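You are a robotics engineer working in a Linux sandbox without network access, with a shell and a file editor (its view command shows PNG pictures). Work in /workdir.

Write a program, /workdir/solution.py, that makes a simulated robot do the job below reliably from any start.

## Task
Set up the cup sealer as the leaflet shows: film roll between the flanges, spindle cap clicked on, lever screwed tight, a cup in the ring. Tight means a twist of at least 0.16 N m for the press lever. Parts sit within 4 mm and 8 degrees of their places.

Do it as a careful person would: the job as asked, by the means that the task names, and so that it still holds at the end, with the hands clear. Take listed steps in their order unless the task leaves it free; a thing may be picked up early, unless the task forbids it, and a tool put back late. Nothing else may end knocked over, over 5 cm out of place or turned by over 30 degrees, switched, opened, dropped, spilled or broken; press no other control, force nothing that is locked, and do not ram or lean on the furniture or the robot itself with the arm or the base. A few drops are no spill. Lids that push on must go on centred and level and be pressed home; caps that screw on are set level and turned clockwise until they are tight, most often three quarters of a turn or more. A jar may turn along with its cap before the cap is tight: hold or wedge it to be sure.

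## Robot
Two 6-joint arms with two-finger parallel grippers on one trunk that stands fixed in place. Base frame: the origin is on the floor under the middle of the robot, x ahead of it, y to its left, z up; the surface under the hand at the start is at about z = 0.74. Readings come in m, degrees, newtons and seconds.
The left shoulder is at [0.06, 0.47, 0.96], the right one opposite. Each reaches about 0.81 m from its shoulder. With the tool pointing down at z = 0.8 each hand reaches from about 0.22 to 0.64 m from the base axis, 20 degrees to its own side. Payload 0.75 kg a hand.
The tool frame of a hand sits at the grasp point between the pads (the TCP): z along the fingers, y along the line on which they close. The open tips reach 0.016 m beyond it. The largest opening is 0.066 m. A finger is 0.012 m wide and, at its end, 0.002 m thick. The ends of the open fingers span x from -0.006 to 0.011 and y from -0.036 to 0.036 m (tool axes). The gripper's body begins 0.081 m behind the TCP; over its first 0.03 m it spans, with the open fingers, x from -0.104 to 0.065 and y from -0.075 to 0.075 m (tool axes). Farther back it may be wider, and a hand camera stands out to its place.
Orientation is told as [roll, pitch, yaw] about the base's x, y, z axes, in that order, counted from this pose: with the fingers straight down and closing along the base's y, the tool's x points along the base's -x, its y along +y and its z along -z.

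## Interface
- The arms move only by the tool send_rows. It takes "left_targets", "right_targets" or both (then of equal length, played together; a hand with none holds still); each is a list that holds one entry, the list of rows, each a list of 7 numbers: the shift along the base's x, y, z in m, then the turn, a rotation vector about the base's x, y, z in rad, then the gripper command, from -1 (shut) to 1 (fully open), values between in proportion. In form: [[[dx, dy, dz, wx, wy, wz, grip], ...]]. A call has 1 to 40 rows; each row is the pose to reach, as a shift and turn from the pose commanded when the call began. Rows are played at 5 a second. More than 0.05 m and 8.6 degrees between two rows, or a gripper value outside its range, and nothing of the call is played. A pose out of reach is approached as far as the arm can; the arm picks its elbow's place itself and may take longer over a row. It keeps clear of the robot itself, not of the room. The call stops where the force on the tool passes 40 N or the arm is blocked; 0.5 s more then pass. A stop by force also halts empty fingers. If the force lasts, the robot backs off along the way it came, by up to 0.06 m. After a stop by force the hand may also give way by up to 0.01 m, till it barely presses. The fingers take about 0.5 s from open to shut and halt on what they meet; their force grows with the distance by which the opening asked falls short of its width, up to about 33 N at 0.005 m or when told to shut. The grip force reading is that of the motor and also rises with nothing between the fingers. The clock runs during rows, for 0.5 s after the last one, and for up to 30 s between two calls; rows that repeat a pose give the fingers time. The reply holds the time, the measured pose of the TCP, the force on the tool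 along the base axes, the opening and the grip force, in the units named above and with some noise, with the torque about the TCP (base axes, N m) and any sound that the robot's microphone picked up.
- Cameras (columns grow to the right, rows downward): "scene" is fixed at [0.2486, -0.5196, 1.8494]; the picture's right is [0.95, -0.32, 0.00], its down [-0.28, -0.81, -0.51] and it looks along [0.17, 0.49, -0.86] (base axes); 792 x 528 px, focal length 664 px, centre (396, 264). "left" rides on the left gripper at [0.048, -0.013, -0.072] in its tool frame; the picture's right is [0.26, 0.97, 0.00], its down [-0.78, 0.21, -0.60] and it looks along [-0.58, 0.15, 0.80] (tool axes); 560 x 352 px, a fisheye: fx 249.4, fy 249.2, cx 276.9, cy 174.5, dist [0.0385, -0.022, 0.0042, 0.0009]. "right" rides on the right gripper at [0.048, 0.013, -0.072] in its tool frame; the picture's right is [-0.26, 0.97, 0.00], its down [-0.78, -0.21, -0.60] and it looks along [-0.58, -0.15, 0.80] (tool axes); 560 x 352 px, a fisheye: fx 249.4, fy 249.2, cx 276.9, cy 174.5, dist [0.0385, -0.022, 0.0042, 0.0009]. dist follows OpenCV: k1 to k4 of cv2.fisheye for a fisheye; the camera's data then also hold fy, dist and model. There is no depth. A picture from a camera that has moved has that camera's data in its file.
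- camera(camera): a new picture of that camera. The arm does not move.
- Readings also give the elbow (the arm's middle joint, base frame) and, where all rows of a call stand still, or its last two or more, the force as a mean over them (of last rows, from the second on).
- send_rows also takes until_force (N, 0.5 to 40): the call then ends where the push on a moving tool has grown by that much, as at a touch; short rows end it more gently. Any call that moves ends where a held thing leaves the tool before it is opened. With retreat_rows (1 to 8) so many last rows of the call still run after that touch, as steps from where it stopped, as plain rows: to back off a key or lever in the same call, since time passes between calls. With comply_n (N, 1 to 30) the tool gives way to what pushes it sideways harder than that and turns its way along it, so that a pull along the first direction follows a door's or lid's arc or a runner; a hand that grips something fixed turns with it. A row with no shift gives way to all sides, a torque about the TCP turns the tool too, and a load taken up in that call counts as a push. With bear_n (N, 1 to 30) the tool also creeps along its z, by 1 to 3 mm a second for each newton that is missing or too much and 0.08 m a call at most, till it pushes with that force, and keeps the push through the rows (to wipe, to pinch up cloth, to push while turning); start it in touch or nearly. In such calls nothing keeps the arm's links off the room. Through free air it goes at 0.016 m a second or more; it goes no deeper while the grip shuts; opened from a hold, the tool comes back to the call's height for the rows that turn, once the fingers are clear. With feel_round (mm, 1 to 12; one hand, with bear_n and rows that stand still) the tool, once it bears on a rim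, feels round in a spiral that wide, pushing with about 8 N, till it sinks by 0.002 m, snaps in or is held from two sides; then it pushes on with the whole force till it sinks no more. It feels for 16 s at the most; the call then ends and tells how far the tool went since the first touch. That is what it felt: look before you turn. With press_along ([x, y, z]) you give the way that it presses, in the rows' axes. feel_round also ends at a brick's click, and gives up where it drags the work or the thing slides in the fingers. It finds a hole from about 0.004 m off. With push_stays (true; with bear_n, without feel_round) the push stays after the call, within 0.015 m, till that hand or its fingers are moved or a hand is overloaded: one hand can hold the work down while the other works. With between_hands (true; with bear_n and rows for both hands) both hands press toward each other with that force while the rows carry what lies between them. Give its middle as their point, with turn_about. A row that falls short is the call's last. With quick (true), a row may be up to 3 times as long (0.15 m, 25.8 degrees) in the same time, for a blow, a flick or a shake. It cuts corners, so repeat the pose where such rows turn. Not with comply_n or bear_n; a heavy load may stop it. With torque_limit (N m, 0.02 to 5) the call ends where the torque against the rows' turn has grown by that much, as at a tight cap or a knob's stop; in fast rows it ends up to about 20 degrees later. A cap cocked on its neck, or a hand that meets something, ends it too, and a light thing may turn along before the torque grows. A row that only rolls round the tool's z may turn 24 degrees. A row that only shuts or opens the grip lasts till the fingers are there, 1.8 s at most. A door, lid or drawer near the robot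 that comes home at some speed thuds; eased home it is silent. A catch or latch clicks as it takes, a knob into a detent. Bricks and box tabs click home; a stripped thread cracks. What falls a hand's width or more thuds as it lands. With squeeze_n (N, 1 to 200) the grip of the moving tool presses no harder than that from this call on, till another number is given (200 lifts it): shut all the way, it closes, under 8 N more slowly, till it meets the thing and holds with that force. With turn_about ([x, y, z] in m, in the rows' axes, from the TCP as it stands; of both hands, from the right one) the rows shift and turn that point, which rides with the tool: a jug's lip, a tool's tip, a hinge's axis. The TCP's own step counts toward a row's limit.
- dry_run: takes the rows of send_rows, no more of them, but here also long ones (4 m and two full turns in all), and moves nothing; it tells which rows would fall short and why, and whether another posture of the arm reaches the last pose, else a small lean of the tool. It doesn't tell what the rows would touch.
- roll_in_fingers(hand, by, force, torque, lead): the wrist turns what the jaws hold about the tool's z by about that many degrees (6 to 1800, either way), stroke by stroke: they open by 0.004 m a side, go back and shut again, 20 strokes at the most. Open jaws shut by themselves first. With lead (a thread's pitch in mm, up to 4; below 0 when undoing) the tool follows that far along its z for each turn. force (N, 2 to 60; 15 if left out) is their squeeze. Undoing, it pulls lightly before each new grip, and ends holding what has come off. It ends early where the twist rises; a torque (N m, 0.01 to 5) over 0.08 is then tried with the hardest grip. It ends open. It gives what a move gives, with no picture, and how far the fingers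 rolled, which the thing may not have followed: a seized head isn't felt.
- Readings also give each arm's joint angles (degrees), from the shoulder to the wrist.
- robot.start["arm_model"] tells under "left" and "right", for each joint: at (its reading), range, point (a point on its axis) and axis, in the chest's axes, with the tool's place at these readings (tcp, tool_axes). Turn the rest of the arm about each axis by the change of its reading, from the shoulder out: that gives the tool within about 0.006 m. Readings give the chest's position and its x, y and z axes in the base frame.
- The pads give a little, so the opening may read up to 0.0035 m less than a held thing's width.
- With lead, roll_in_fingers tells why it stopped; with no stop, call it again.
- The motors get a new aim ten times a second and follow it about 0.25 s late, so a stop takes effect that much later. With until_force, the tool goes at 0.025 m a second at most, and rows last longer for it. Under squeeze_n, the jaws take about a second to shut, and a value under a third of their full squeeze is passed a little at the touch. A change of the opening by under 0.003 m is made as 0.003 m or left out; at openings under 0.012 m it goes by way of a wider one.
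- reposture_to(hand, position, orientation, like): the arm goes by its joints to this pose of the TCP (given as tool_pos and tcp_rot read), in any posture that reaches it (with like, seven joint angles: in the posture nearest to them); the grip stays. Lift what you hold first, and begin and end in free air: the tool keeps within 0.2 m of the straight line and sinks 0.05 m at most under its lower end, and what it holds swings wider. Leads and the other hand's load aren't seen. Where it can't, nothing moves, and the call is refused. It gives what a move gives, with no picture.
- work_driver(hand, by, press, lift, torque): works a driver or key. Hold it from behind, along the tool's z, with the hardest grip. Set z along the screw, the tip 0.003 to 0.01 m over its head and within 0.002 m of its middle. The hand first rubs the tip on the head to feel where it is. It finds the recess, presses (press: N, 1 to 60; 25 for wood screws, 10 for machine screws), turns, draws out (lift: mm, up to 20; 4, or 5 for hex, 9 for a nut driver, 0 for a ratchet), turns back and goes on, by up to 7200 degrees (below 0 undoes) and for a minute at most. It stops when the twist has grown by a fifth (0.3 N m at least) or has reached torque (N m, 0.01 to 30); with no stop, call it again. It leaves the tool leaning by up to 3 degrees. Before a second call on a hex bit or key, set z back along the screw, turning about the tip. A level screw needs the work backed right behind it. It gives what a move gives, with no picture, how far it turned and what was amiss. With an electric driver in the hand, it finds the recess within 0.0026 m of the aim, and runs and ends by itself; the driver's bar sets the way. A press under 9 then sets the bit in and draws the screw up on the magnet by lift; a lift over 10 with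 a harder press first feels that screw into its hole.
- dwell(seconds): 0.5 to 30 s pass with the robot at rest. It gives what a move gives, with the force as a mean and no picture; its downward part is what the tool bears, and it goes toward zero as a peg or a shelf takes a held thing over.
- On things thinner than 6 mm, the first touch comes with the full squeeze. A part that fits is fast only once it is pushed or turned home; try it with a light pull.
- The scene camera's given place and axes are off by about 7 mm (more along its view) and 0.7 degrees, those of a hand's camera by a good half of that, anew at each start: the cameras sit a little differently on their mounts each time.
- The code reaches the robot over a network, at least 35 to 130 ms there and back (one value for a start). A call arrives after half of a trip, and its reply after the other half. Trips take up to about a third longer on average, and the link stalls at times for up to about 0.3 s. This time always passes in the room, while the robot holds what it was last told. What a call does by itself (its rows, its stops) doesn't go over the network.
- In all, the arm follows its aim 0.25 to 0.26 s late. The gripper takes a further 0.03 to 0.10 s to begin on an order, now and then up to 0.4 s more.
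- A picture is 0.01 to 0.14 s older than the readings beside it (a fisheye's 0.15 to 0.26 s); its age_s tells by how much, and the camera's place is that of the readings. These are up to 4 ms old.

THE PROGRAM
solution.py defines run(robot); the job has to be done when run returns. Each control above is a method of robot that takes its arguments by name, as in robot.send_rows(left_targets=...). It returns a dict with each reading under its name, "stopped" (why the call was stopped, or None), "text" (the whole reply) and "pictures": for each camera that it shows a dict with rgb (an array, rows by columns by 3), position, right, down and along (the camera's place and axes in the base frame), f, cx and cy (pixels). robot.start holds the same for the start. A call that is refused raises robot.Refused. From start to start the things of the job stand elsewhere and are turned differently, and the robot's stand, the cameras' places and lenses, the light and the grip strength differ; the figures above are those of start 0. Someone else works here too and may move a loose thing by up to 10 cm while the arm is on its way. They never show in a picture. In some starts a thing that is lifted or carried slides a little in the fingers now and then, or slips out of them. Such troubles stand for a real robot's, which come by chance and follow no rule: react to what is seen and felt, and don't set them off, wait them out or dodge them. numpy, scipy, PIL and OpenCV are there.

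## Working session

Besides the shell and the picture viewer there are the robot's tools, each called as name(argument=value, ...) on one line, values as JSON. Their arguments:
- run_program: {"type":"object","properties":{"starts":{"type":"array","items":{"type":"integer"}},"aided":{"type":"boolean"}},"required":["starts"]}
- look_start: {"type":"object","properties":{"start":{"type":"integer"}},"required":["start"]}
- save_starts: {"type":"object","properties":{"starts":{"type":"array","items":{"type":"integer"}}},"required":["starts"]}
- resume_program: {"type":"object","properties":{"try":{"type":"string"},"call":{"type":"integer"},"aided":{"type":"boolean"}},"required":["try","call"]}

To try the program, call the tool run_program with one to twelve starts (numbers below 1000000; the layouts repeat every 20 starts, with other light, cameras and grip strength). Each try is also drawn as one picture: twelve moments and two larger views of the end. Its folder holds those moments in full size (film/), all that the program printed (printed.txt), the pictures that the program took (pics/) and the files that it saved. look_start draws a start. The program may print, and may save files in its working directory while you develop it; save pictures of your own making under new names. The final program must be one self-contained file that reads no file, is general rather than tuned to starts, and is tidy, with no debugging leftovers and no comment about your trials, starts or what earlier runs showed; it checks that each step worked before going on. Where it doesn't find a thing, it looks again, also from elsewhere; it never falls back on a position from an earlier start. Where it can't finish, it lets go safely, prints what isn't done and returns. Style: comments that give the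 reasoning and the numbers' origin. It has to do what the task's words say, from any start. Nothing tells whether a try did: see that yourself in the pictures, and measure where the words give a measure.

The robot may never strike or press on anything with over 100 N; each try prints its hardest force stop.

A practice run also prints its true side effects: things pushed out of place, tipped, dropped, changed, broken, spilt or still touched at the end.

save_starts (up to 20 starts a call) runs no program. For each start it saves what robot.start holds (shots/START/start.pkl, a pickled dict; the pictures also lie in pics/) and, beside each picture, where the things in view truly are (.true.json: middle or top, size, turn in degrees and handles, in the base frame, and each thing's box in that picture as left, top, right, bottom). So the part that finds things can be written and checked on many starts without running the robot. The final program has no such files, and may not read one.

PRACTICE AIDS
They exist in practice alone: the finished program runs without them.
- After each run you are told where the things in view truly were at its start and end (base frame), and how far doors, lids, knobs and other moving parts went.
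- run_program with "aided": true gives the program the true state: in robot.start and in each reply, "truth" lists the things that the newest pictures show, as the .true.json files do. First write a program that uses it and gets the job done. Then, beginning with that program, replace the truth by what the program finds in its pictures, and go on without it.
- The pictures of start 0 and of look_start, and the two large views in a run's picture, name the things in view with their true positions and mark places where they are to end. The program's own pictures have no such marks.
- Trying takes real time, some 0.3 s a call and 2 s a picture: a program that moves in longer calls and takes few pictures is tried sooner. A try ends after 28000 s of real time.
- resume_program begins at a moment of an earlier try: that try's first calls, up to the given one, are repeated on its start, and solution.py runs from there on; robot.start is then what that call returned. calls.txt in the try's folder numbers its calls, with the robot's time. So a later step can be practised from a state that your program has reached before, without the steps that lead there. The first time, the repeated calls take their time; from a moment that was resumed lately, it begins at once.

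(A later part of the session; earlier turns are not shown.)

resume_program(try="030_start7", call=228)

```text
start 7: the program ran to its end; ended at 703 s after 23 calls; force stops 0; side effects: none; picture: runs/034_start7/film.png
truly, at the start (base frame, m): orange flange middle [0.551, -0.196, 0.788], turned 110.0 degrees; orange flange middle [0.579, -0.274, 0.788], turned 110.0 degrees; film roll middle [0.433, -0.2, 0.776], turned -170.0 degrees; steel roller middle [0.688, 0.29, 0.766], turned 115.0 degrees; blue winder middle [0.578, 0.26, 0.766], turned 172.0 degrees; drip pan middle [0.323, 0.47, 0.756], turned -173.0 degrees; cup ring middle [0.332, 0.28, 0.75], turned -111.0 degrees; plastic cup middle [0.485, 0.29, 0.792], turned -86.0 degrees; spindle cap middle [0.377, -0.316, 0.768], turned -116.0 degrees; press lever middle [0.459, 0.5, 0.753], turned -110.0 degrees; roll rest middle [0.434, -0.2, 0.746], turned -80.0 degrees; cap rest middle [0.377, -0.315, 0.746], turned -116.0 degrees
truly, at the end (base frame, m): orange flange middle [0.615, 0.119, 1.054], turned -180.0 degrees; orange flange middle [0.615, -0.032, 1.054], turned 0.0 degrees; film roll middle [0.615, 0.044, 1.054], turned 0.0 degrees; steel roller middle [0.688, 0.29, 0.766], turned 115.0 degrees; blue winder middle [0.578, 0.26, 0.766], turned 172.0 degrees; drip pan middle [0.323, 0.47, 0.756], turned -173.0 degrees; cup ring middle [0.332, 0.28, 0.75], turned -111.0 degrees; plastic cup middle [0.485, 0.29, 0.792], turned -86.0 degrees; spindle cap middle [0.615, -0.056, 1.055], turned 0.0 degrees; press lever middle [0.459, 0.5, 0.753], turned -110.0 degrees; flange rest middle [0.565, -0.235, 0.753], turned -70.0 degrees; leaflet middle [0.824, -0.245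, 0.873], turned -80.0 degrees; roll rest middle [0.433, -0.2, 0.746], turned -80.0 degrees; cap rest middle [0.376, -0.315, 0.746], turned -116.0 degrees; lever block middle [0.49, 0.43, 0.765], turned -90.0 degrees
```

```bash
cd /workdir && cut -c1-200 runs/034_start7/log.txt | tail -n +9
```

```text
 669.7   line r err [ 0.6 -0.3  2.7] F [-7.2 -2.5 -2.6] q [ 19.  50.  51.  96.  66. 131.]
 671.1   settle 1.1 [ 0.  -0.1  1.1]
 673.4 a err [ 0.6 -1.9  3.3] rot [ 0.   0.1 -0.2] F [-7.3 -5.8 -0.3] T [ 0.1  0.2 -0.5] cmd [-5.2  3.7 18.4] []
 676.4   TEXT heard: snap
 676.4 f15 err [-0.1 -0.5  3.3] rot [ 0.5 -0.2  0.2] F [  3.6 -16.5   3.5] T [ 0.7 -0.4  2. ] cmd [-27.8  34.4  12.4] ['snap']
 676.4    torques [-10.4  -2.5  -1.3   1.   -0.7  -0. ] lead [ 3.7 -1.3  0.2 -0.3 -0.1 -0. ]
 679.4 f21 err [-0.5 -0.4  3.5] rot [-0.1 -0.1  0.3] F [ -8.8 -25.3  -0.6] T [0.5 0.1 0.3] cmd [-37.8  47.4   9.7] ['snap']
 679.4    torques [-10.8  -1.3   0.9  -0.1   1.2   0. ] lead [ 5.1 -0.9  0.3  0.4  0.1 -0.6]
 682.4 f25 err [-1.2 -0.5  0.7] rot [ 0.1 -0.1  0.2] F [ -1.4 -22.5   1.9] T [ 0.3 -0.1 -0.7] cmd [-42.7  54.3  10.9] ['snap']
 682.4    torques [-12.1  -2.1  -0.3   0.6  -0.2  -0. ] lead [ 5.8 -0.7 -0.5 -0.2  0.2  0.2]
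 685.5 f29 err [-1.  -0.4  0.5] rot [ 0.2 -0.1  0.6] F [ -0.4 -23.7   2.2] T [-0.4 -0.5  0.3] cmd [-43.   54.3   9.4] ['snap']
 685.5    torques [-13.   -2.2  -0.5   0.6  -0.2  -0.1] lead [ 5.9 -1.   0.2 -0.1 -0.1 -0.1]
 688.5 f33 err [-1.3 -0.7 -0.1] rot [ 0.3 -0.1  0.4] F [  7.1 -20.7   5.1] T [-0.1 -0.2  0.7] cmd [-42.8  54.8   8.3] ['snap']
 688.5    torques [-14.1  -3.3  -2.    1.5  -1.5  -0. ] lead [ 5.9 -0.6 -0.6 -0.6  0.2  0.4]
 691.5 f37 err [-1.1 -0.6 -0.1] rot [-0.  -0.3  0.5] F [  5.  -22.3   4.6] T [-0.5 -0.3  0.3] cmd [-43.   54.8   6.6] ['snap']
 691.5    torques [-14.3  -3.2  -1.6   1.2  -1.2  -0. ] lead [ 5.9 -0.5 -0.2 -0.2  0.3  0.2]
 694.5 f41 err [-1.3 -0.8 -0.3] rot [0.6 0.1 0.5] F [  5.  -20.3   5.2] T [ 1.9 -1.   1.7] cmd [-43.   55.1   5.1] ['snap']
 694.5    torques [-13.   -3.7  -2.    1.6  -0.9  -0.1] lead [ 5.9 -0.4 -0.6 -1.1  0.2  0.5]
 697.5 f45 err [-1.3 -0.4 -2.1] rot [0.1 0.1 0.6] F [ -4.5 -24.9   3.8] T [ 0.8 -0.2  0.8] cmd [-43.1  54.8   5.3] ['snap']
 697.5    torques [-12.1  -3.7  -0.9   0.9   0.7  -0. ] lead [ 5.9 -0.4 -0.3 -0.5  0.2  0.1]
 700.2   line r err [-2.2  0.5 -5. ] F [5.9 2.2 0.1] q [ 19.  50.  52.  96.  66. 129.]
 703.4   line r err [ 0.6  0.8 -1.7] F [ 3.3  0.7 -0.4] q [ 13.  45.  61.  96.  72. 125.]
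```

```bash
cd /workdir && awk '$1>985 && $1<1050' runs/030_start3/log.txt | cut -c1-230; echo; awk '$1>228 && $1<275' runs/030_start4/log.txt | cut -c1-260; echo;  awk '/===== lever/{f=1} f' runs/030_start6/log.txt | grep -v -E "travel l \[ -0|travel r \[  0" | head -90 | cut -c1-150
```

```text
 986.1   grip 65.9 force 0.0
1000.4   travel l [ 78.  31.  92. -34.  63. 127.] err [ 0.3  0.1 -0.2 -0.3  0.4  0.3]
1000.4   fit f054 fit<close_fit share 0.73 (0.71) support 357 z [ 0.5 -0.  -0.1  0.1 -0.1 -0.3] sealer 0.72/286 0.78/495 0.75/444
1004.1   line l err [ 0.4 -0.2  0.7] F [-0.8  1.  -1.2] q [ 74.  37.  93. -38.  55. 129.]
1004.1   settle 0.8 [ 0.4 -0.2  0.7]
1011.7   line l err [-0.1  0.6 -0.3] F [-1.5  0.6 -0.6] q [ 78.  42.  98. -71.  59. 152.]
1014.9   line l err [ 8.7  3.7 -1.3] F [ 6.4 -1.1 -1.9] q [ 83.  37. 100. -66.  64. 150.]
1019.5   TEXT stopped in row 16 (left hand): the arm was blocked (hand on something outside); the commanded pose is now the measured one
1019.5 PRINT pan: the left arm was stopped: stopped in row 16 (left hand): the arm was blocked (hand on something outside); the commanded pose is now the measured one | send<follow<travel<g<peek<side_view<measure<g<finish<install
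1022.5   line l err [ 0.5  2.9 -5.5] F [-0.3 -0.4 -1.3] q [ 67.  16.  96.  -7.  56. 151.]
1031.0   travel l [ -0. -24.  96.  -0. 108.  -0.] err [-1.3 -1.6  1.4  2.3 -2.9 -2.5]
1041.0   travel r [ 81.  40.  63. -25.  61. 100.] err [ 0.3 -0.2  0.2 -0.3 -0.2  0.4]
1041.0   fit f055 fit<measure share 0.76 (0.75) support 109 z [-0.  -0.2  0.1  0.3  0.4 -0.1] sealer 0.70/62 0.69/427
1041.0 MEASURE pan short -2.1 aside 2.0 tilt 2.0

 234.8   travel r [  0. -24.  96.   0. 108.   0.] err [ 0.2 -0.6 -0.1 -0.5  0.   0.5]
 243.5   travel l [ 49.  33.  57. -39.  37. -32.] err [-0.2 -0.3  0.5  0.4 -0.  -0.1]
 243.5   fit f007 fit<close_fit share 0.78 (0.76) support 347 z [ 0.  -0.  -0.1 -0.  -0.1 -0. ] sealer 0.76/158 0.68/166 0.60/52
 246.3   line l err [0.  0.5 0.4] F [-2.4  1.8 -1.4] q [ 48.  41.  45. -35.  39. -37.]
 246.3   settle 0.6 [0.  0.5 0.4]
 246.3   fit f008 fit<close_fit share 0.78 (0.78) support 495 z [-0.1  0.  -0.  -0.  -0.1 -0. ] sealer 0.76/158 0.68/166 0.60/52 0.69/45
 249.3   line l err [ 0.3 -0.1  0.1] F [-7.   8.6 -2.9] q [ 47.  49.  34. -32.  41. -42.]
 249.3   settle 0.4 [ 0.3 -0.1  0.1]
 251.1   grip 36.7 force 33.0
 256.1   TEXT stopped in row 22 (left hand): the force on the tool passed its limit at 40 N (the readings are from after the stop); the commanded pose is now the measured one
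 256.1 PRINT inner flange: the left arm was stopped: stopped in row 22 (left hand): the force on the tool passed its limit at 40 N (the readings are from after the stop); the commanded pose is now the measured one | send<follow<trace<line<g<slide<g<slide_on<fi
 257.3   grip 36.7 force 32.7
 258.9   grip 48.8 force 0.0
 261.8   line l err [  1.6  -1.4 -11.5] F [ 6.1 -5.6  0.8] q [ 38.  15.  87. -40.  21. -35.]
 269.3   travel l [36. 18. 67.  1. 46. 83.] err [-0.5 -0.9  1.   2.  -1.8 -2.2]
 269.3   fit f009 fit<measure share 0.75 (0.75) support 176 z [ 0.1 -0.   0.6  0.5 -0.3 -0.6] sealer 0.67/134 0.69/312
 269.3 MEASURE inner flange short 18.5 aside 1.5 tilt 1.7
 274.6   travel l [ 30.  18.  69.  14.  38. 153.] err [ 0.3 -0.  -0.3  0.3 -0.  -0.8]
 274.6   fit f010 fit<measure share 0.79 (0.82) support 207 z [-0.1 -0.  -0.  -0.  -0.   0.2] sealer 0.70/338 0.71/393
 274.6 MEASURE inner flange short 18.3 aside 0.9 tilt 1.5
 274.6 slide inner flange 1.12 to 0 left 0 p [-35.2  15.4   2. ] z [1.  0.3 0. ]

1096.3 ===== lever
1096.3 choose lever 1.08 left 1 p [ -8.   0. 108.] z [ 1. -0.  0.]
1112.3   travel l [  1.  51.  60. -20.  87.  75.] err [-0.1 -0.1 -0.1 -0.1  0.1 -0.2]
1112.3   fit f066 fit<close_fit share 0.53 (0.53) support 67 z [ 0.  -0.5 -0.   0.8 -0.   0.1] sealer -
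1112.3 choose lever 1.08 left 1 p [ -8.   0. 108.] z [ 1. -0.  0.]
1118.5   travel l [-14.  36.  83.   1.  58.  -9.] err [ 0.1  0.2 -0.2  0.  -0.   0.3]
1118.5   fit f067 fit<close_fit share 0.62 (0.72) support 149 z [ 0.  -0.2 -0.2  0.  -0.4  0. ] sealer - -
1121.1   line l err [-0.9 -0.3  1.5] F [-4.9 -1.5 -0.4] q [-13.  40.  84.   1.  53.  -9.]
1121.1   settle 0.9 [-0.9 -0.3  1.5]
1121.1   fit f068 fit<close_fit share 0.62 (0.63) support 233 z [-0.   0.  -0.  -0.  -0.1  0. ] sealer - - -
1124.1   line l err [1.  0.9 0.8] F [ 1.3  0.1 -0.1] q [-13.  43.  83.   1.  51.  -9.]
1125.5   settle 1.3 [-1.2  0.2 -0.2]
1127.3   grip 15.1 force 32.9
1130.5   line l err [0.9 0.1 1.6] F [ 5.1  2.  -2.1] q [-13.  36.  82.   1.  58.  -9.]
1130.5   fit f069 check_hold<pick share 0.74 (0.74) support 55 z [ 0.   2.4 -0.8  1.  -0.5 -2.9] sealer -
1142.8   travel l [ 58.  36.  64. -99.  79. 100.] err [-0.1 -0.8  0.4  0.1 -0.1 -0.1]
1150.5   travel r [  33.   33.   53.   42.   53. -137.] err [-0.1  0.2 -0.1  0.1 -0.1 -0.2]
1156.0   travel r [  46.   22.   49.   -6.   63. -103.] err [ 0.  -0.2  0.2 -0.1  0.   0.1]
1163.3   fit f070 check_hold<watch share 0.58 (0.35) support 97 z [ 0.1 -0.4  0.5  1.3 -0.7 -1.2] sealer - 0.71/120 0.73/218
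1166.2   line l err [-0.1  1.3  1.2] F [-4.1  6.1 -3.7] q [ 57.  36.  65. -98.  79. 103.]
1166.2   settle 0.9 [-0.1  1.3  1.2]
1169.0   line l err [ 0.  -0.9  1. ] F [-0.9  1.9 -2.7] q [ 58.  37.  66. -99.  79. 104.]
1169.0  enter True depth 5.0
1174.5   line l err [0.1 0.  1.1] F [-1.5  1.8 -2.8] q [  47.   18.   99. -137.   41.  142.]
1174.5  thread caught False short -7.4
1179.7   line l err [-0.2  0.1  0.4] F [-3.   5.9 -4.1] q [ 57.  36.  63. -98.  78. 100.]
1187.3   travel r [  32.   32.   55.   43.   52. -138.] err [-0.1  0.   0.1 -0.1 -0.2  0.1]
1192.7   travel r [  46.   21.   52.   -5.   61. -103.] err [-0.1  0.2 -0.1  0.2  0.1 -0.3]
1199.7   fit f071 check_hold<watch share 0.60 (0.44) support 103 z [ 0.  -0.1  0.   0.2  0.   0. ] sealer - 0.73/149 0.72/229
1202.5   line l err [ 0.4 -0.5 -0. ] F [-1.2  4.4 -2.5] q [ 58.  37.  64. -98.  79. 102.]
1202.5   settle 0.9 [ 0.4 -0.5 -0. ]
1205.3   line l err [ 0.3 -0.7  1.8] F [ 3.4 -4.3 -0.5] q [ 58.  37.  66. -98.  79. 104.]
1205.3  enter True depth 4.1
1210.7   line l err [ 0.4 -0.2  2.3] F [ 1.2 -0.7 -1.9] q [  47.   18.   98. -136.   40.  141.]
1210.7  thread caught False short -8.1
1216.0   line l err [ 0.1 -0.7 -0.1] F [-0.8 -0.1 -1.7] q [ 58.  36.  62. -97.  78.  99.]
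1223.6   travel r [  32.   32.   55.   43.   52. -139.] err [-0.  -0.3  0.4 -0.1 -0.2 -0.1]
1229.3   travel r [  46.   21.   52.   -5.   61. -103.] err [-0.   0.2 -0.2 -0.1  0.1  0.2]
1236.3   fit f072 check_hold<watch share 0.58 (0.37) support 96 z [-0.   0.1 -0.1  0.   0.2 -0.2] sealer - 0.75/148 0.74/233
1239.0   line l err [ 0.6 -0.2  2.2] F [-0.3  1.7 -1.3] q [ 57.  37.  65. -99.  79. 102.]
1240.4   settle 0.4 [0.6 0.1 0.6]
1243.2   line l err [ 0.4 -0.2  0.1] F [ 2.  -3.7 -1.9] q [ 57.  37.  66. -99.  79. 104.]
1243.2  enter True depth 5.9
1248.9   line l err [-0.   0.1  0.4] F [ 0.1 -0.6 -2. ] q [  47.   18.   99. -137.   41.  142.]
1248.9  thread caught False short -10.2
1254.2   line l err [-0.6  1.   1. ] F [-0.7  0.7 -1.9] q [ 57.  36.  63. -98.  78. 100.]
1254.2 PRINT lever: the lever doesn't go in | put<bring<install
1255.6   travel l [ 57.  36.  63. -98.  78.  99.] err [ 0.   0.1  0.1  0.2 -0.1 -0.2]
1263.2   travel r [  32.   32.   55.   43.   52. -139.] err [-0.   0.  -0.2 -0.2  0.   0.1]
1268.7   travel r [  46.   21.   53.   -5.   60. -103.] err [ 0.  -0.   0.3  0.2  0.2 -0.1]
1275.7   fit f073 check_hold<watch share 0.57 (0.42) support 100 z [-0.   0.1 -0.1 -0.1 -0.1  0.2] sealer - 0.73/148 0.73/238
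1278.5   line l err [ 0.4 -1.  -1.2] F [ 5.  -8.2 -0.5] q [ 58.  37.  65. -99.  79. 102.]
1279.8   settle 1.0 [ 0.5 -1.1 -0.2]
1282.5   line l err [-0.3 -0.3  1.3] F [-1.5  3.1 -3.1] q [ 58.  37.  66. -99.  79. 104.]
1282.5  enter True depth 4.7
1287.9   line l err [-0.   0.4  1.2] F [ 1.5 -0.8 -2.6] q [  47.   18.   99. -137.   41.  141.]
1287.9  thread caught False short -9.3
1293.1   line l err [-0.5 -0.8  1.1] F [-1.6  2.6 -2.5] q [ 58.  36.  63. -98.  79.  99.]
1300.7   travel r [  32.   32.   55.   43.   52. -138.] err [-0.1  0.1 -0.2 -0.3 -0.1  0.1]
1306.3   travel r [  46.   21.   52.   -5.   61. -103.] err [ 0.   0.   0.1 -0.1  0.1  0. ]
1313.4   fit f074 check_hold<watch share 0.60 (0.40) support 99 z [ 0.  -0.2  0.1  0.1  0.2 -0.1] sealer - 0.75/149 0.74/236
1316.2   line l err [ 0.7  0.1 -0.4] F [ 1.1 -3.6 -1.4] q [ 57.  37.  65. -98.  79. 102.]
1316.2   settle 0.8 [ 0.7  0.1 -0.4]
1318.8   line l err [0.6 0.6 0.2] F [ 2.  -2.6 -1.5] q [ 57.  37.  66. -99.  79. 104.]
1318.8  enter True depth 5.8
1324.2   line l err [-0.7  0.5  0.6] F [ 2.4 -1.6 -2.6] q [  47.   18.  100. -137.   41.  141.]
1324.2  thread caught False short -9.8
1329.4   line l err [0.4 1.  0.6] F [-1.   2.  -3.6] q [ 57.  36.  63. -98.  78.  99.]
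1337.0   travel r [  32.   33.   54.   43.   52. -138.] err [-0.1 -0.3  0.4  0.3 -0.1 -0.5]
1342.6   travel r [  46.   22.   51.   -5.   61. -103.] err [-0.   0.2  0.1 -0.2  0.2  0.2]
1349.9   fit f075 check_hold<watch share 0.56 (0.37) support 93 z [-0.  -0.  -0.2 -0.1 -0.  -0.1] sealer - 0.73/144 0.72/208
1352.7   line l err [-0.9  0.1 -0.1] F [-2.5  3.2 -2.8] q [ 58.  36.  65. -98.  79. 102.]
1352.7   settle 0.9 [-0.9  0.1 -0.1]
1355.3   line l err [ 0.2 -0.2  0.6] F [-1.3  4.1 -2.3] q [ 58.  37.  66. -98.  79. 104.]
1355.3  enter True depth 5.4
1360.7   line l err [ 0.4 -0.4  0.7] F [ 1.3 -1.  -3.8] q [  47.   19.   99. -136.   41.  140.]
1360.7  thread caught False short -12.1
1366.0   line l err [-0.  -0.  -0.5] F [-1.5  2.2 -2.8] q [ 58.  36.  63. -97.  78.  99.]
1366.0 PRINT lever: the lever doesn't go in | put<bring<install
1367.4   line l err [ 0.1 -0.   3.6] F [ 1.5 -2.7 -0.5] q [ 57.  36.  62. -97.  78.  98.]
1379.0   travel l [-14.  39.  88.   2.  44. -11.] err [ 0.1  0.3 -0.1  0.   0.1  0.1]
1379.0   fit f076 check_hold<watch share 0.71 (0.71) support 49 z [-0.   0.5  0.  -0.1  0.1  1.1] sealer -
1381.7   line l err [1.9 0.4 1.9] F [3.1 0.2 0.3] q [-14.  40.  89.   3.  40. -12.]
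1387.4   settle 1.6 [1.4 0.3 1.9]
1389.8   line l err [2.3 0.7 7.3] F [-8.8 -1.5 13. ] q [-14.  40.  89.   3.  40. -12.]
1389.8  enter True depth -6.4
1391.4   line l err [2.6 0.8 7.2] F [-8.9 -1.6 12. ] q [-14.  41.  89.   3.  40. -12.]
1399.2   wiggle 0.002 1.0 [4.5 1.2 6.8] F [ 3.5  0.3 10.2]
1407.1   wiggle 0.002 2.0 [4.5 1.3 6.2] F [ 2.4  0.2 11.7]
1407.1  slide to 0.0: short 4.4
```

View /workdir/runs/030_start6/f070.jpg

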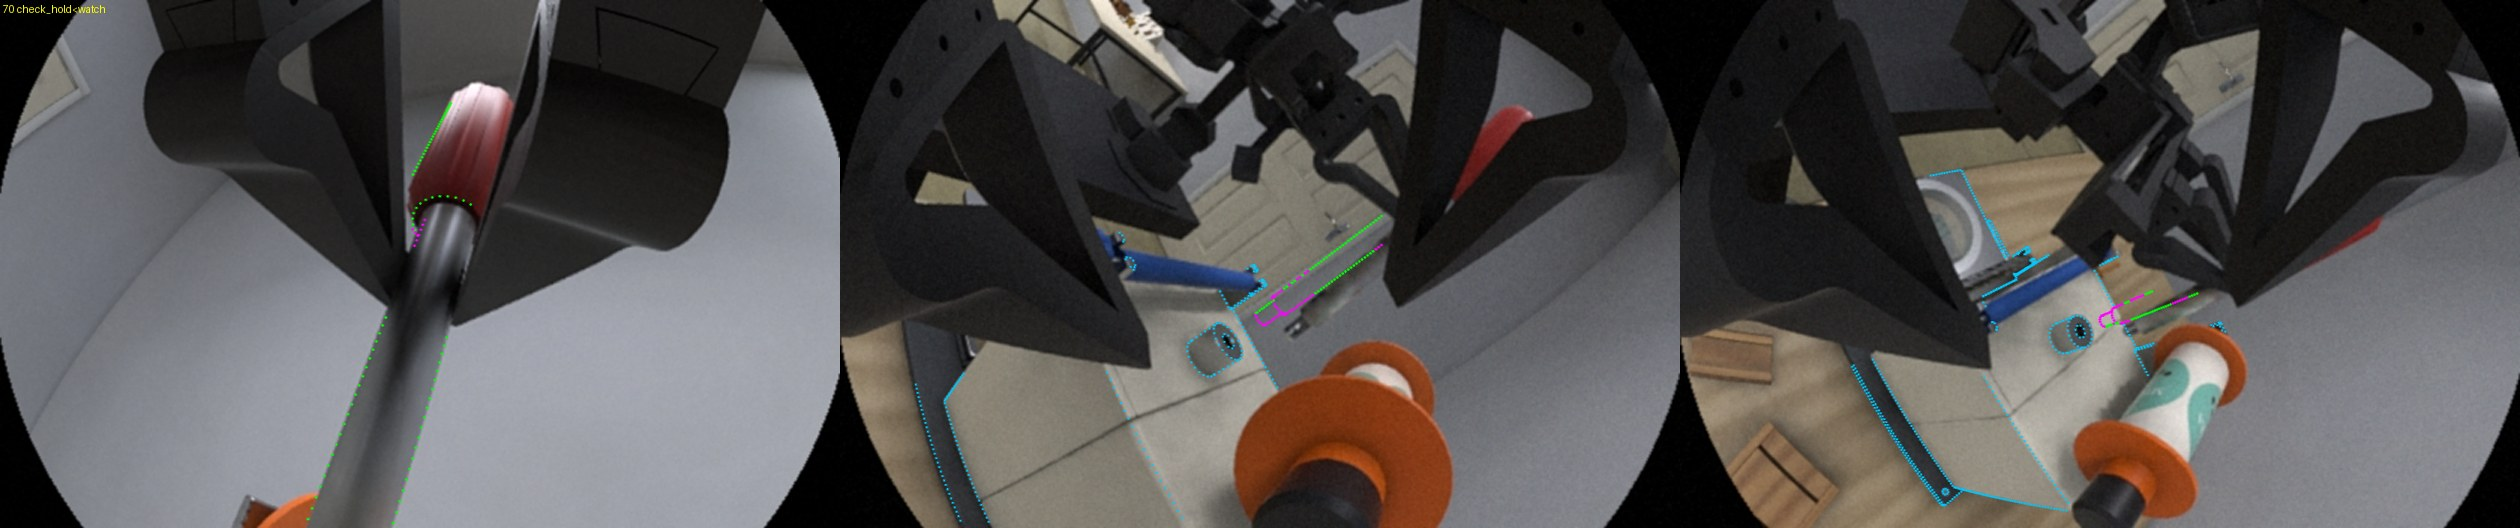

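View /workdir/runs/030_start6/f068.jpg

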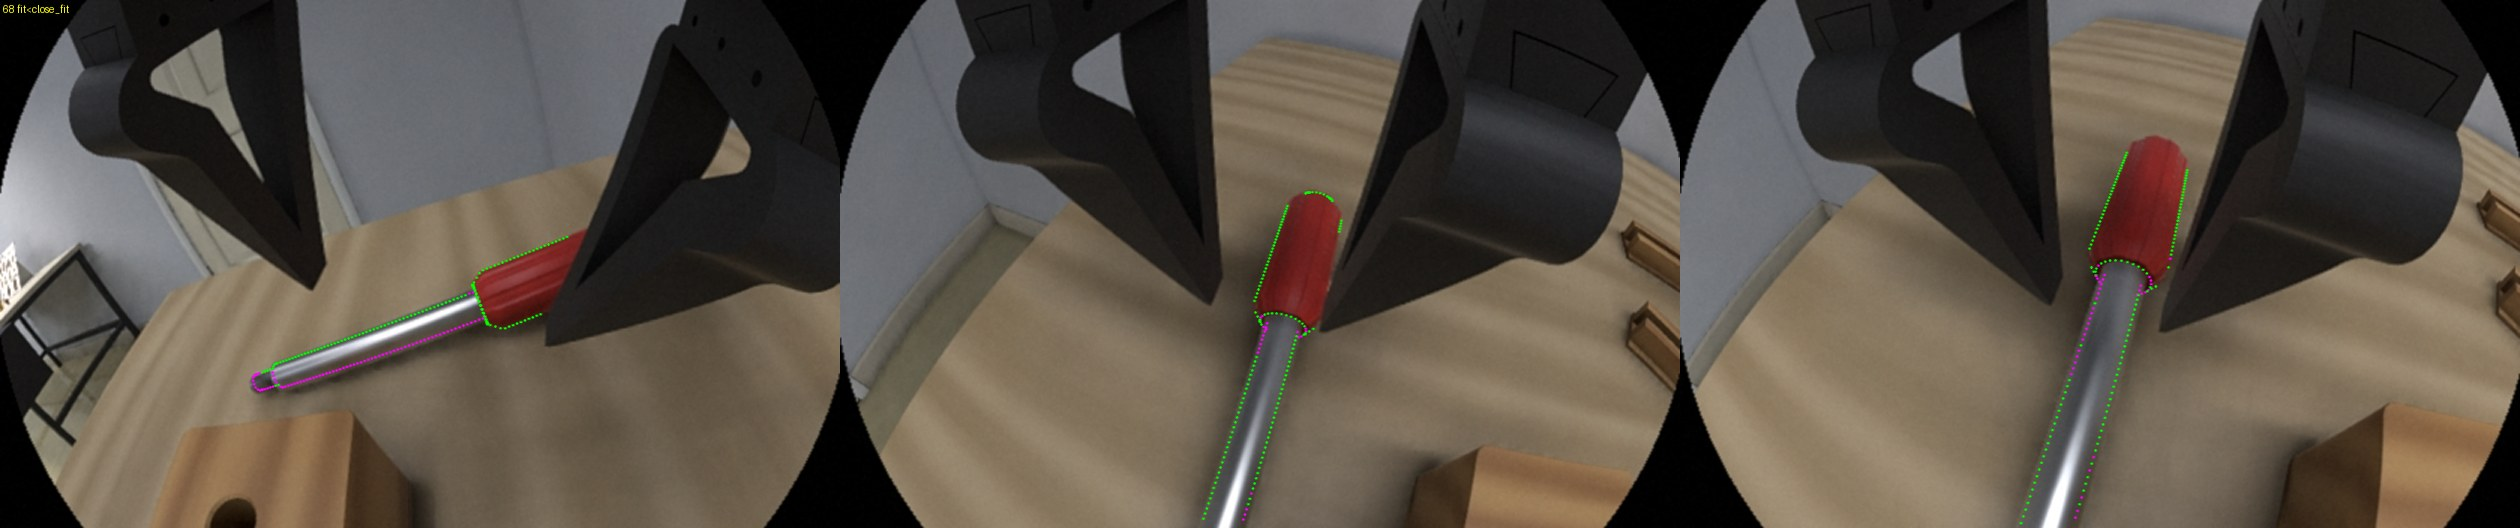

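```bash
cd /workdir && sed -n 1,104p src/e_models.py; awk '/===== lever/{f=1} f' runs/030_start6/log.txt | awk '$1>1400' | grep -v -E "travel|torque|grip (2[5-9]|4)" | head -50 | cut -c1-150
```

```text
# ---------------------------------------------------------------- the things, measured in pictures (mm)

TABLE = 0.74

# The sealer's frame: origin under the middle of its base, x to its back, y to its left.
SEALER_RISE = 1.7  # of that origin over the table
SPINDLE_X, SPINDLE_Z, SPINDLE_TIP, SPINDLE_ROOT, SPINDLE_R = 129.8, 312.6, -107.4, 79.2, 11.7
HOLE_X, TRAY_TOP = -112.9, 135.0
BOSS_X, BOSS_TOP = 43.5, 265.1
LOW_FORK, TOP_FORK = (-40.0, 157.4), (-4.4, 265.0)  # x and z of the floor of the slot
RAIL_FRONT, RAIL_BACK = -159.6, -62.4


def sealer_shape():
    s = Shape(4.0).box((-174, 174), (-109.5, 109.5), (0, 12.5), "base")
    front, back, inner, outer, top, face, brow = -29.6, 162.8, 79.2, 84.3, 241.7, -14.3, 189.0
    s.box((face, back), (-outer, outer), (brow, top), edges=False)
    s.box((66, back), (-outer, outer), (12.5, top), edges=False)
    s.line((face, -inner, brow), (face, inner, brow), (face, inner, top), (face, -inner, top), (face, -inner, brow),
           tag="body").line((back, -outer, top), (back, outer, top), tag="body")
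    for side in (-1, 1):
        ys = (side * inner, side * outer)
        s.circle((-160, side * 97.4, 13.5), 3.8, tag="base").circle((160, side * 97.4, 13.5), 3.8, tag="base")
        s.box((front, back), ys, (12.5, top), edges=False)
        s.line(*[(x, ys[1], z) for x, z in ((front, 12.5), (back, 12.5), (back, top), (front, top), (front, 12.5))],
               tag="body")
        s.line(*[(x, ys[0], z) for x, z in ((66, 12.5), (front, 12.5), (front, top), (face, top))], tag="body")
        s.box((-104.2, front), ys, (119.9, TRAY_TOP), "guide")
        for (x, floor), foot in ((LOW_FORK, TRAY_TOP), (TOP_FORK, top)):
            s.box((x - 10.2, x + 10.2), ys, (foot, floor), "fork")
            for prong in (-1, 1):
                s.box((x + prong * 4.8, x + prong * 10.2), ys, (floor, floor + 15.2), "fork")
        s.box((RAIL_FRONT, RAIL_BACK), (side * 52.2, side * 55.2), (12.5, 17.8), "rail")
    s.box((RAIL_BACK, RAIL_BACK + 3), (-55.2, 55.2), (12.5, 17.8), "rail")
    s.box((101.2, 159.1), (inner, outer), (top, 341.3), "plate")
    s.tube((SPINDLE_TIP, SPINDLE_ROOT), SPINDLE_R, at=(SPINDLE_X, SPINDLE_Z), axis=1, tag="spindle")
    s.tube((top, BOSS_TOP), 13.5, at=(BOSS_X, 0), tag="boss").circle((BOSS_X, 0, BOSS_TOP), 5.3, tag="socket")
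    s.box((-178.4, -24.6), (-78.8, 78.8), (128, TRAY_TOP), "tray", bore=(HOLE_X, 0, 51))
    return s.circle((HOLE_X, 0, TRAY_TOP), 51, tag="hole").circle((HOLE_X, 0, 128), 51, tag="hole")


SEALER = sealer_shape()

# The parts. Round ones have their axis along z; upright ones have their origin in the middle of their foot.
FLANGE = Shape(2.0).tube((0, 4), 44.2, 13.2).tube((4, 20), 18.5, 13.2, rims=(1,)).circle((0, 0, 4), 18.5)
ROLL = Shape(2.5).tube((-65, 65), 28.8, 13)
CAP = Shape(1.5).tube((0, 26.4), 18.4).circle((0, 0, 26.4), 12.2, tag="mouth")
ROLLER = Shape(2.0).tube((-77, 77), 7.2).tube((-91, 91), 3.4)
WINDER = Shape(2.0).tube((-77, 77), 7.9).tube((-91, 91), 3.7).tube((-108.5, -90.5), 14.6)
RING = Shape(2.5).tube((8, 20), 56, 45, rims=(1,)).circle((0, 0, 8), 56).tube((0, 8), 49.5, 45, rims=(0,))
LEVER = (Shape(2.0).tube((0, 15), 4.6, rims=(0,)).tube((15, 126), 6.6, rims=(0,))
         .tube((126, 132), (10, 14.7), rims=(0,)).tube((132, 194), 14.7, rims=()).tube((194, 200), (14.7, 10), rims=(1,)))
BLOCK = Shape(2.5).box((-35, 35), (-35, 35), (0, 50), bore=(0, 0, 8)).circle((0, 0, 50), 8)


def cup_shape():
    s = Shape(2.5, clear=True).tube((0, 102), (28.3, 45), rims=(0,), solid=False).ring((0, 2), 28.3)
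    for low in range(0, 102, 17):
        outer = 28.3 + (45 - 28.3) * (low + 17) / 102
        s.ring((low, low + 17), outer, outer - 3.5)
    return s.ring((102, 104.5), 48, 44).circle((0, 0, 104), 48).circle((0, 0, 104.5), 44)


def pan_shape():
    s = Shape(2.5).box((-46, 46), (-49.5, 49.5), (0, 1.5), edges=False).box((-52.5, -50), (-24.5, 24.5), (0.5, 31.7), "tab")
    for side in (-1, 1):
        s.box((side * 46, side * 44), (-49.5, 49.5), (0, 15), edges=False)
        s.box((-46, 46), (side * 49.5, side * 47.5), (0, 15), edges=False)
        for x, y, z in ((46, 49.2, 15), (43.4, 46.5, 1.8), (46, 49.2, 0)):  # rim, floor and foot, short of the round corners
            s.line((side * x, 4 - y, z), (side * x, y - 4, z)).line((4 - x, side * y, z), (x - 4, side * y, z))
    return s


CUP, PAN = cup_shape(), pan_shape()


# The leaflet is an A3 sheet that leans back by 30 degrees; its frame's z runs up the sheet from the middle of its foot.
LEAFLET = Shape(8.0).box((0, 0.5), (-211, 211), (0, 298))
LEAFLET_LEAN = pose(rot_y(30 * DEG))

# The table and the robot's platform with the two arms' feet, in the base frame.
FURNITURE = (Shape().box((190, 1500), (-1500, 1500), (600, TABLE / MM), edges=False)
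             .box((-250, 180), (-595, 595), (790, 838), edges=False))
for _y in (-470, 470):
    FURNITURE.tube((838, 865), 105, at=(60, _y), rims=()).tube((865, 1010), 65, at=(60, _y), rims=())


TIP = 0.016  # the fingertips reach this far beyond the TCP
FINGER_BALLS = 28  # so many of the hand's balls, the first ones, are those of the fingers


def hand_balls(side, opening):
    """Balls (x, y, z, radius) that enclose the hand. All but those of the fingers include 4 mm to spare."""
    finger = np.array([(1, 1, 13, 2.5), (6, 1, 13, 2.5), (-2, 3.5, 5, 3.5), (8, 3.5, 5, 3.5), (-5, 6, -5, 4.7),
                       (9.5, 6, -5, 4.7), (-7.5, 9.5, -17, 7), (10.5, 9.5, -17, 7), (-10, 13.5, -33, 11),
                       (12, 13.5, -33, 11), (-12, 14.5, -50, 13), (18, 14.5, -50, 13), (-12, 14.5, -68, 13),
                       (14, 14.5, -68, 13)]) + (0, opening * 500, 0, 0)
    rail = [(x, y, -90, 18) for x in (-10, 6) for y in range(-63, 64, 21)]
    motor = [(0, -12, -117, 30), (0, 12, -117, 30), (0, 0, -150, 36), (0, 0, -200, 46)]
    cameras = [(-82, -6, -112, 29), (-82, 6, -112, 29), (-48, 0, -120, 29),
               (52, 13 * SENSE[side], -80, 18), (40, 13 * SENSE[side], -97, 18)]
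    return np.r_[finger, finger * (1, -1, 1, 1), rail, motor, cameras] * MM


1407.1   wiggle 0.002 2.0 [4.5 1.3 6.2] F [ 2.4  0.2 11.7]
1407.1  slide to 0.0: short 4.4
1408.2   grip 14.8 force 33.1
1413.1   line l err [ -3.6   0.2 -10.5] F [-0.6 -0.1 -1. ] q [-14.  33.  92.   3.  45. -12.]
1426.6 choose lever 1.07 left 1 p [ -8.   0. 108.] z [ 1. -0.  0.]
1431.5   fit f077 fit<close_fit share 0.62 (0.62) support 69 z [ 0.  -0.  -0.2 -0.1  0.9 -0.2] sealer -
1431.5 choose lever 1.05 left 1 p [ -7.9   0.  109.4] z [ 1.  -0.  -0.2]
1438.2   fit f078 fit<close_fit share 0.68 (0.74) support 159 z [ 0.1 -0.9  0.2  0.3 -0.4 -0.5] sealer - -
1440.7   line l err [ 0.6  0.2 -0.2] F [ 1.6  0.8 -1.4] q [-13.  50.  66.  -1.  71.  -8.]
1440.7   settle 0.6 [ 0.6  0.2 -0.2]
1440.7   fit f079 fit<close_fit share 0.65 (0.63) support 249 z [-0.   0.1 -0.  -0.  -0.1  0.6] sealer - - -
1443.6   line l err [-0.4  0.2  1.2] F [-0.7 -0.4 -1.3] q [-13.  51.  67.  -1.  69.  -8.]
1443.6   settle 1.2 [-0.4  0.2  1.2]
1445.4   grip 15.0 force 33.7
1448.6   line l err [1.7 0.4 1.6] F [10.4  1.9 -1.7] q [-13.  45.  65.  -1.  75.  -8.]
1448.6   fit f080 check_hold<pick share 0.77 (0.77) support 54 z [ 0.2  2.8 -0.7  2.3 -0.5 -2.9] sealer -
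1479.0   fit f081 check_hold<watch share 0.61 (0.69) support 120 z [-0.2 -2.8  1.3 -2.1  0.8  2. ] sealer - 0.72/140 0.68/252
1481.9   line l err [ 0.5 -1.3  0.6] F [ 5.6 -8.3 -0.1] q [ 58.  35.  58. -80.  77.  91.]
1484.7   settle 0.4 [0.1 0.  1.3]
1487.5   line l err [ 0.7 -0.3  7.9] F [ 5.4 -8.5  5.2] q [ 58.  35.  59. -82.  77.  93.]
1495.3   wiggle 0.002 2.0 [0.9 0.1 5.2] F [ 2.2 -5.1  7.2]
1503.2   wiggle 0.004 2.0 [1.8 1.1 4.7] F [-0.6  1.9  4.2]
1511.0   wiggle 0.006 2.0 [2.3 1.2 3. ] F [-1.   4.9  3.6]
1511.0  enter False depth 0.4
1513.8   line l err [ 0.7 -0.3 -3.6] F [-0.9  0.6 -3.2] q [ 58.  35.  55. -79.  78.  88.]
1540.2   fit f082 check_hold<watch share 0.59 (0.60) support 137 z [ 0.   0.7 -0.1 -1.5  0.   0. ] sealer - 0.74/157 0.69/273
1542.9   line l err [-0.2 -1.3 -0.3] F [ 3.8 -7.2  0. ] q [ 59.  35.  59. -83.  77.  94.]
1544.3   settle 0.4 [-0.3 -0.4 -1. ]
1547.0   line l err [-0.1  1.2  4.4] F [ 2.  -2.  -1.1] q [ 58.  35.  61. -83.  77.  96.]
1555.0   wiggle 0.002 2.0 [ 0.1  0.3 -2.2] F [-0.5 -5.7  4.3]
1555.0  enter True depth 5.8
1560.8   line l err [-0.1 -0.2 -5.7] F [-1.   0.5 -7.5] q [  48.   13.   97. -108.   29.  116.]
1560.8  thread caught True short -0.1
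1562.0   grip 14.8 force 32.6
1566.2   line l err [ 1.6 -1.1 -4. ] F [ 2.2 -2.8  1. ] q [  53.    4.  108. -108.   34.  117.]
1573.8   fit f083 fit<measure share 0.66 (0.71) support 148 z [-0.1  0.1  0.  -0.6  0.4 -0.3] sealer 0.76/65 0.72/282
1573.8 MEASURE lever short 8.3 aside 1.8 tilt 0.7
1573.8 stroke 70 left p [ -4.1  -1.5 144.5] z [ 0.8  0.3 -0.5]
1583.2   fit f084 fit<close_fit share 0.65 (0.64) support 224 z [ 0.1  0.1  0.   0.  -0.1 -0. ] sealer 0.76/65 0.72/282 0.71/47
1586.0   line l err [-0.6 -0.5  0. ] F [-4.1  4.7 -5. ] q [ 54.  21.  62. -51.  65.  62.]
1586.0   settle 0.6 [-0.6 -0.5  0. ]
1586.0   fit f085 fit<close_fit share 0.65 (0.68) support 324 z [ 0.1  0.1  0.   0.2 -0.   0.3] sealer 0.76/65 0.72/282 0.71/47 0.74/53
1589.2   line l err [-0.5  0.4  2.2] F [-5.4  7.1 -5.4] q [ 52.  24.  59. -49.  63.  61.]
1592.0   settle 2.2 [0.4 0.5 2. ]
1945.7   line l err [-0.2  0.5 -1.7] F [-3.7  6.1 -4.9] q [ 57.  17.  63. -51.  68.  63.]
1954.1   fit f086 fit<measure share 0.72 (0.72) support 150 z [-0.3 -0.4 -0.   0.5 -0.4 -0.1] sealer 0.77/51 0.72/282
1954.1 MEASURE lever short -0.3 aside 1.9 tilt 1.5
1954.1 PRINT done: lever | 
```

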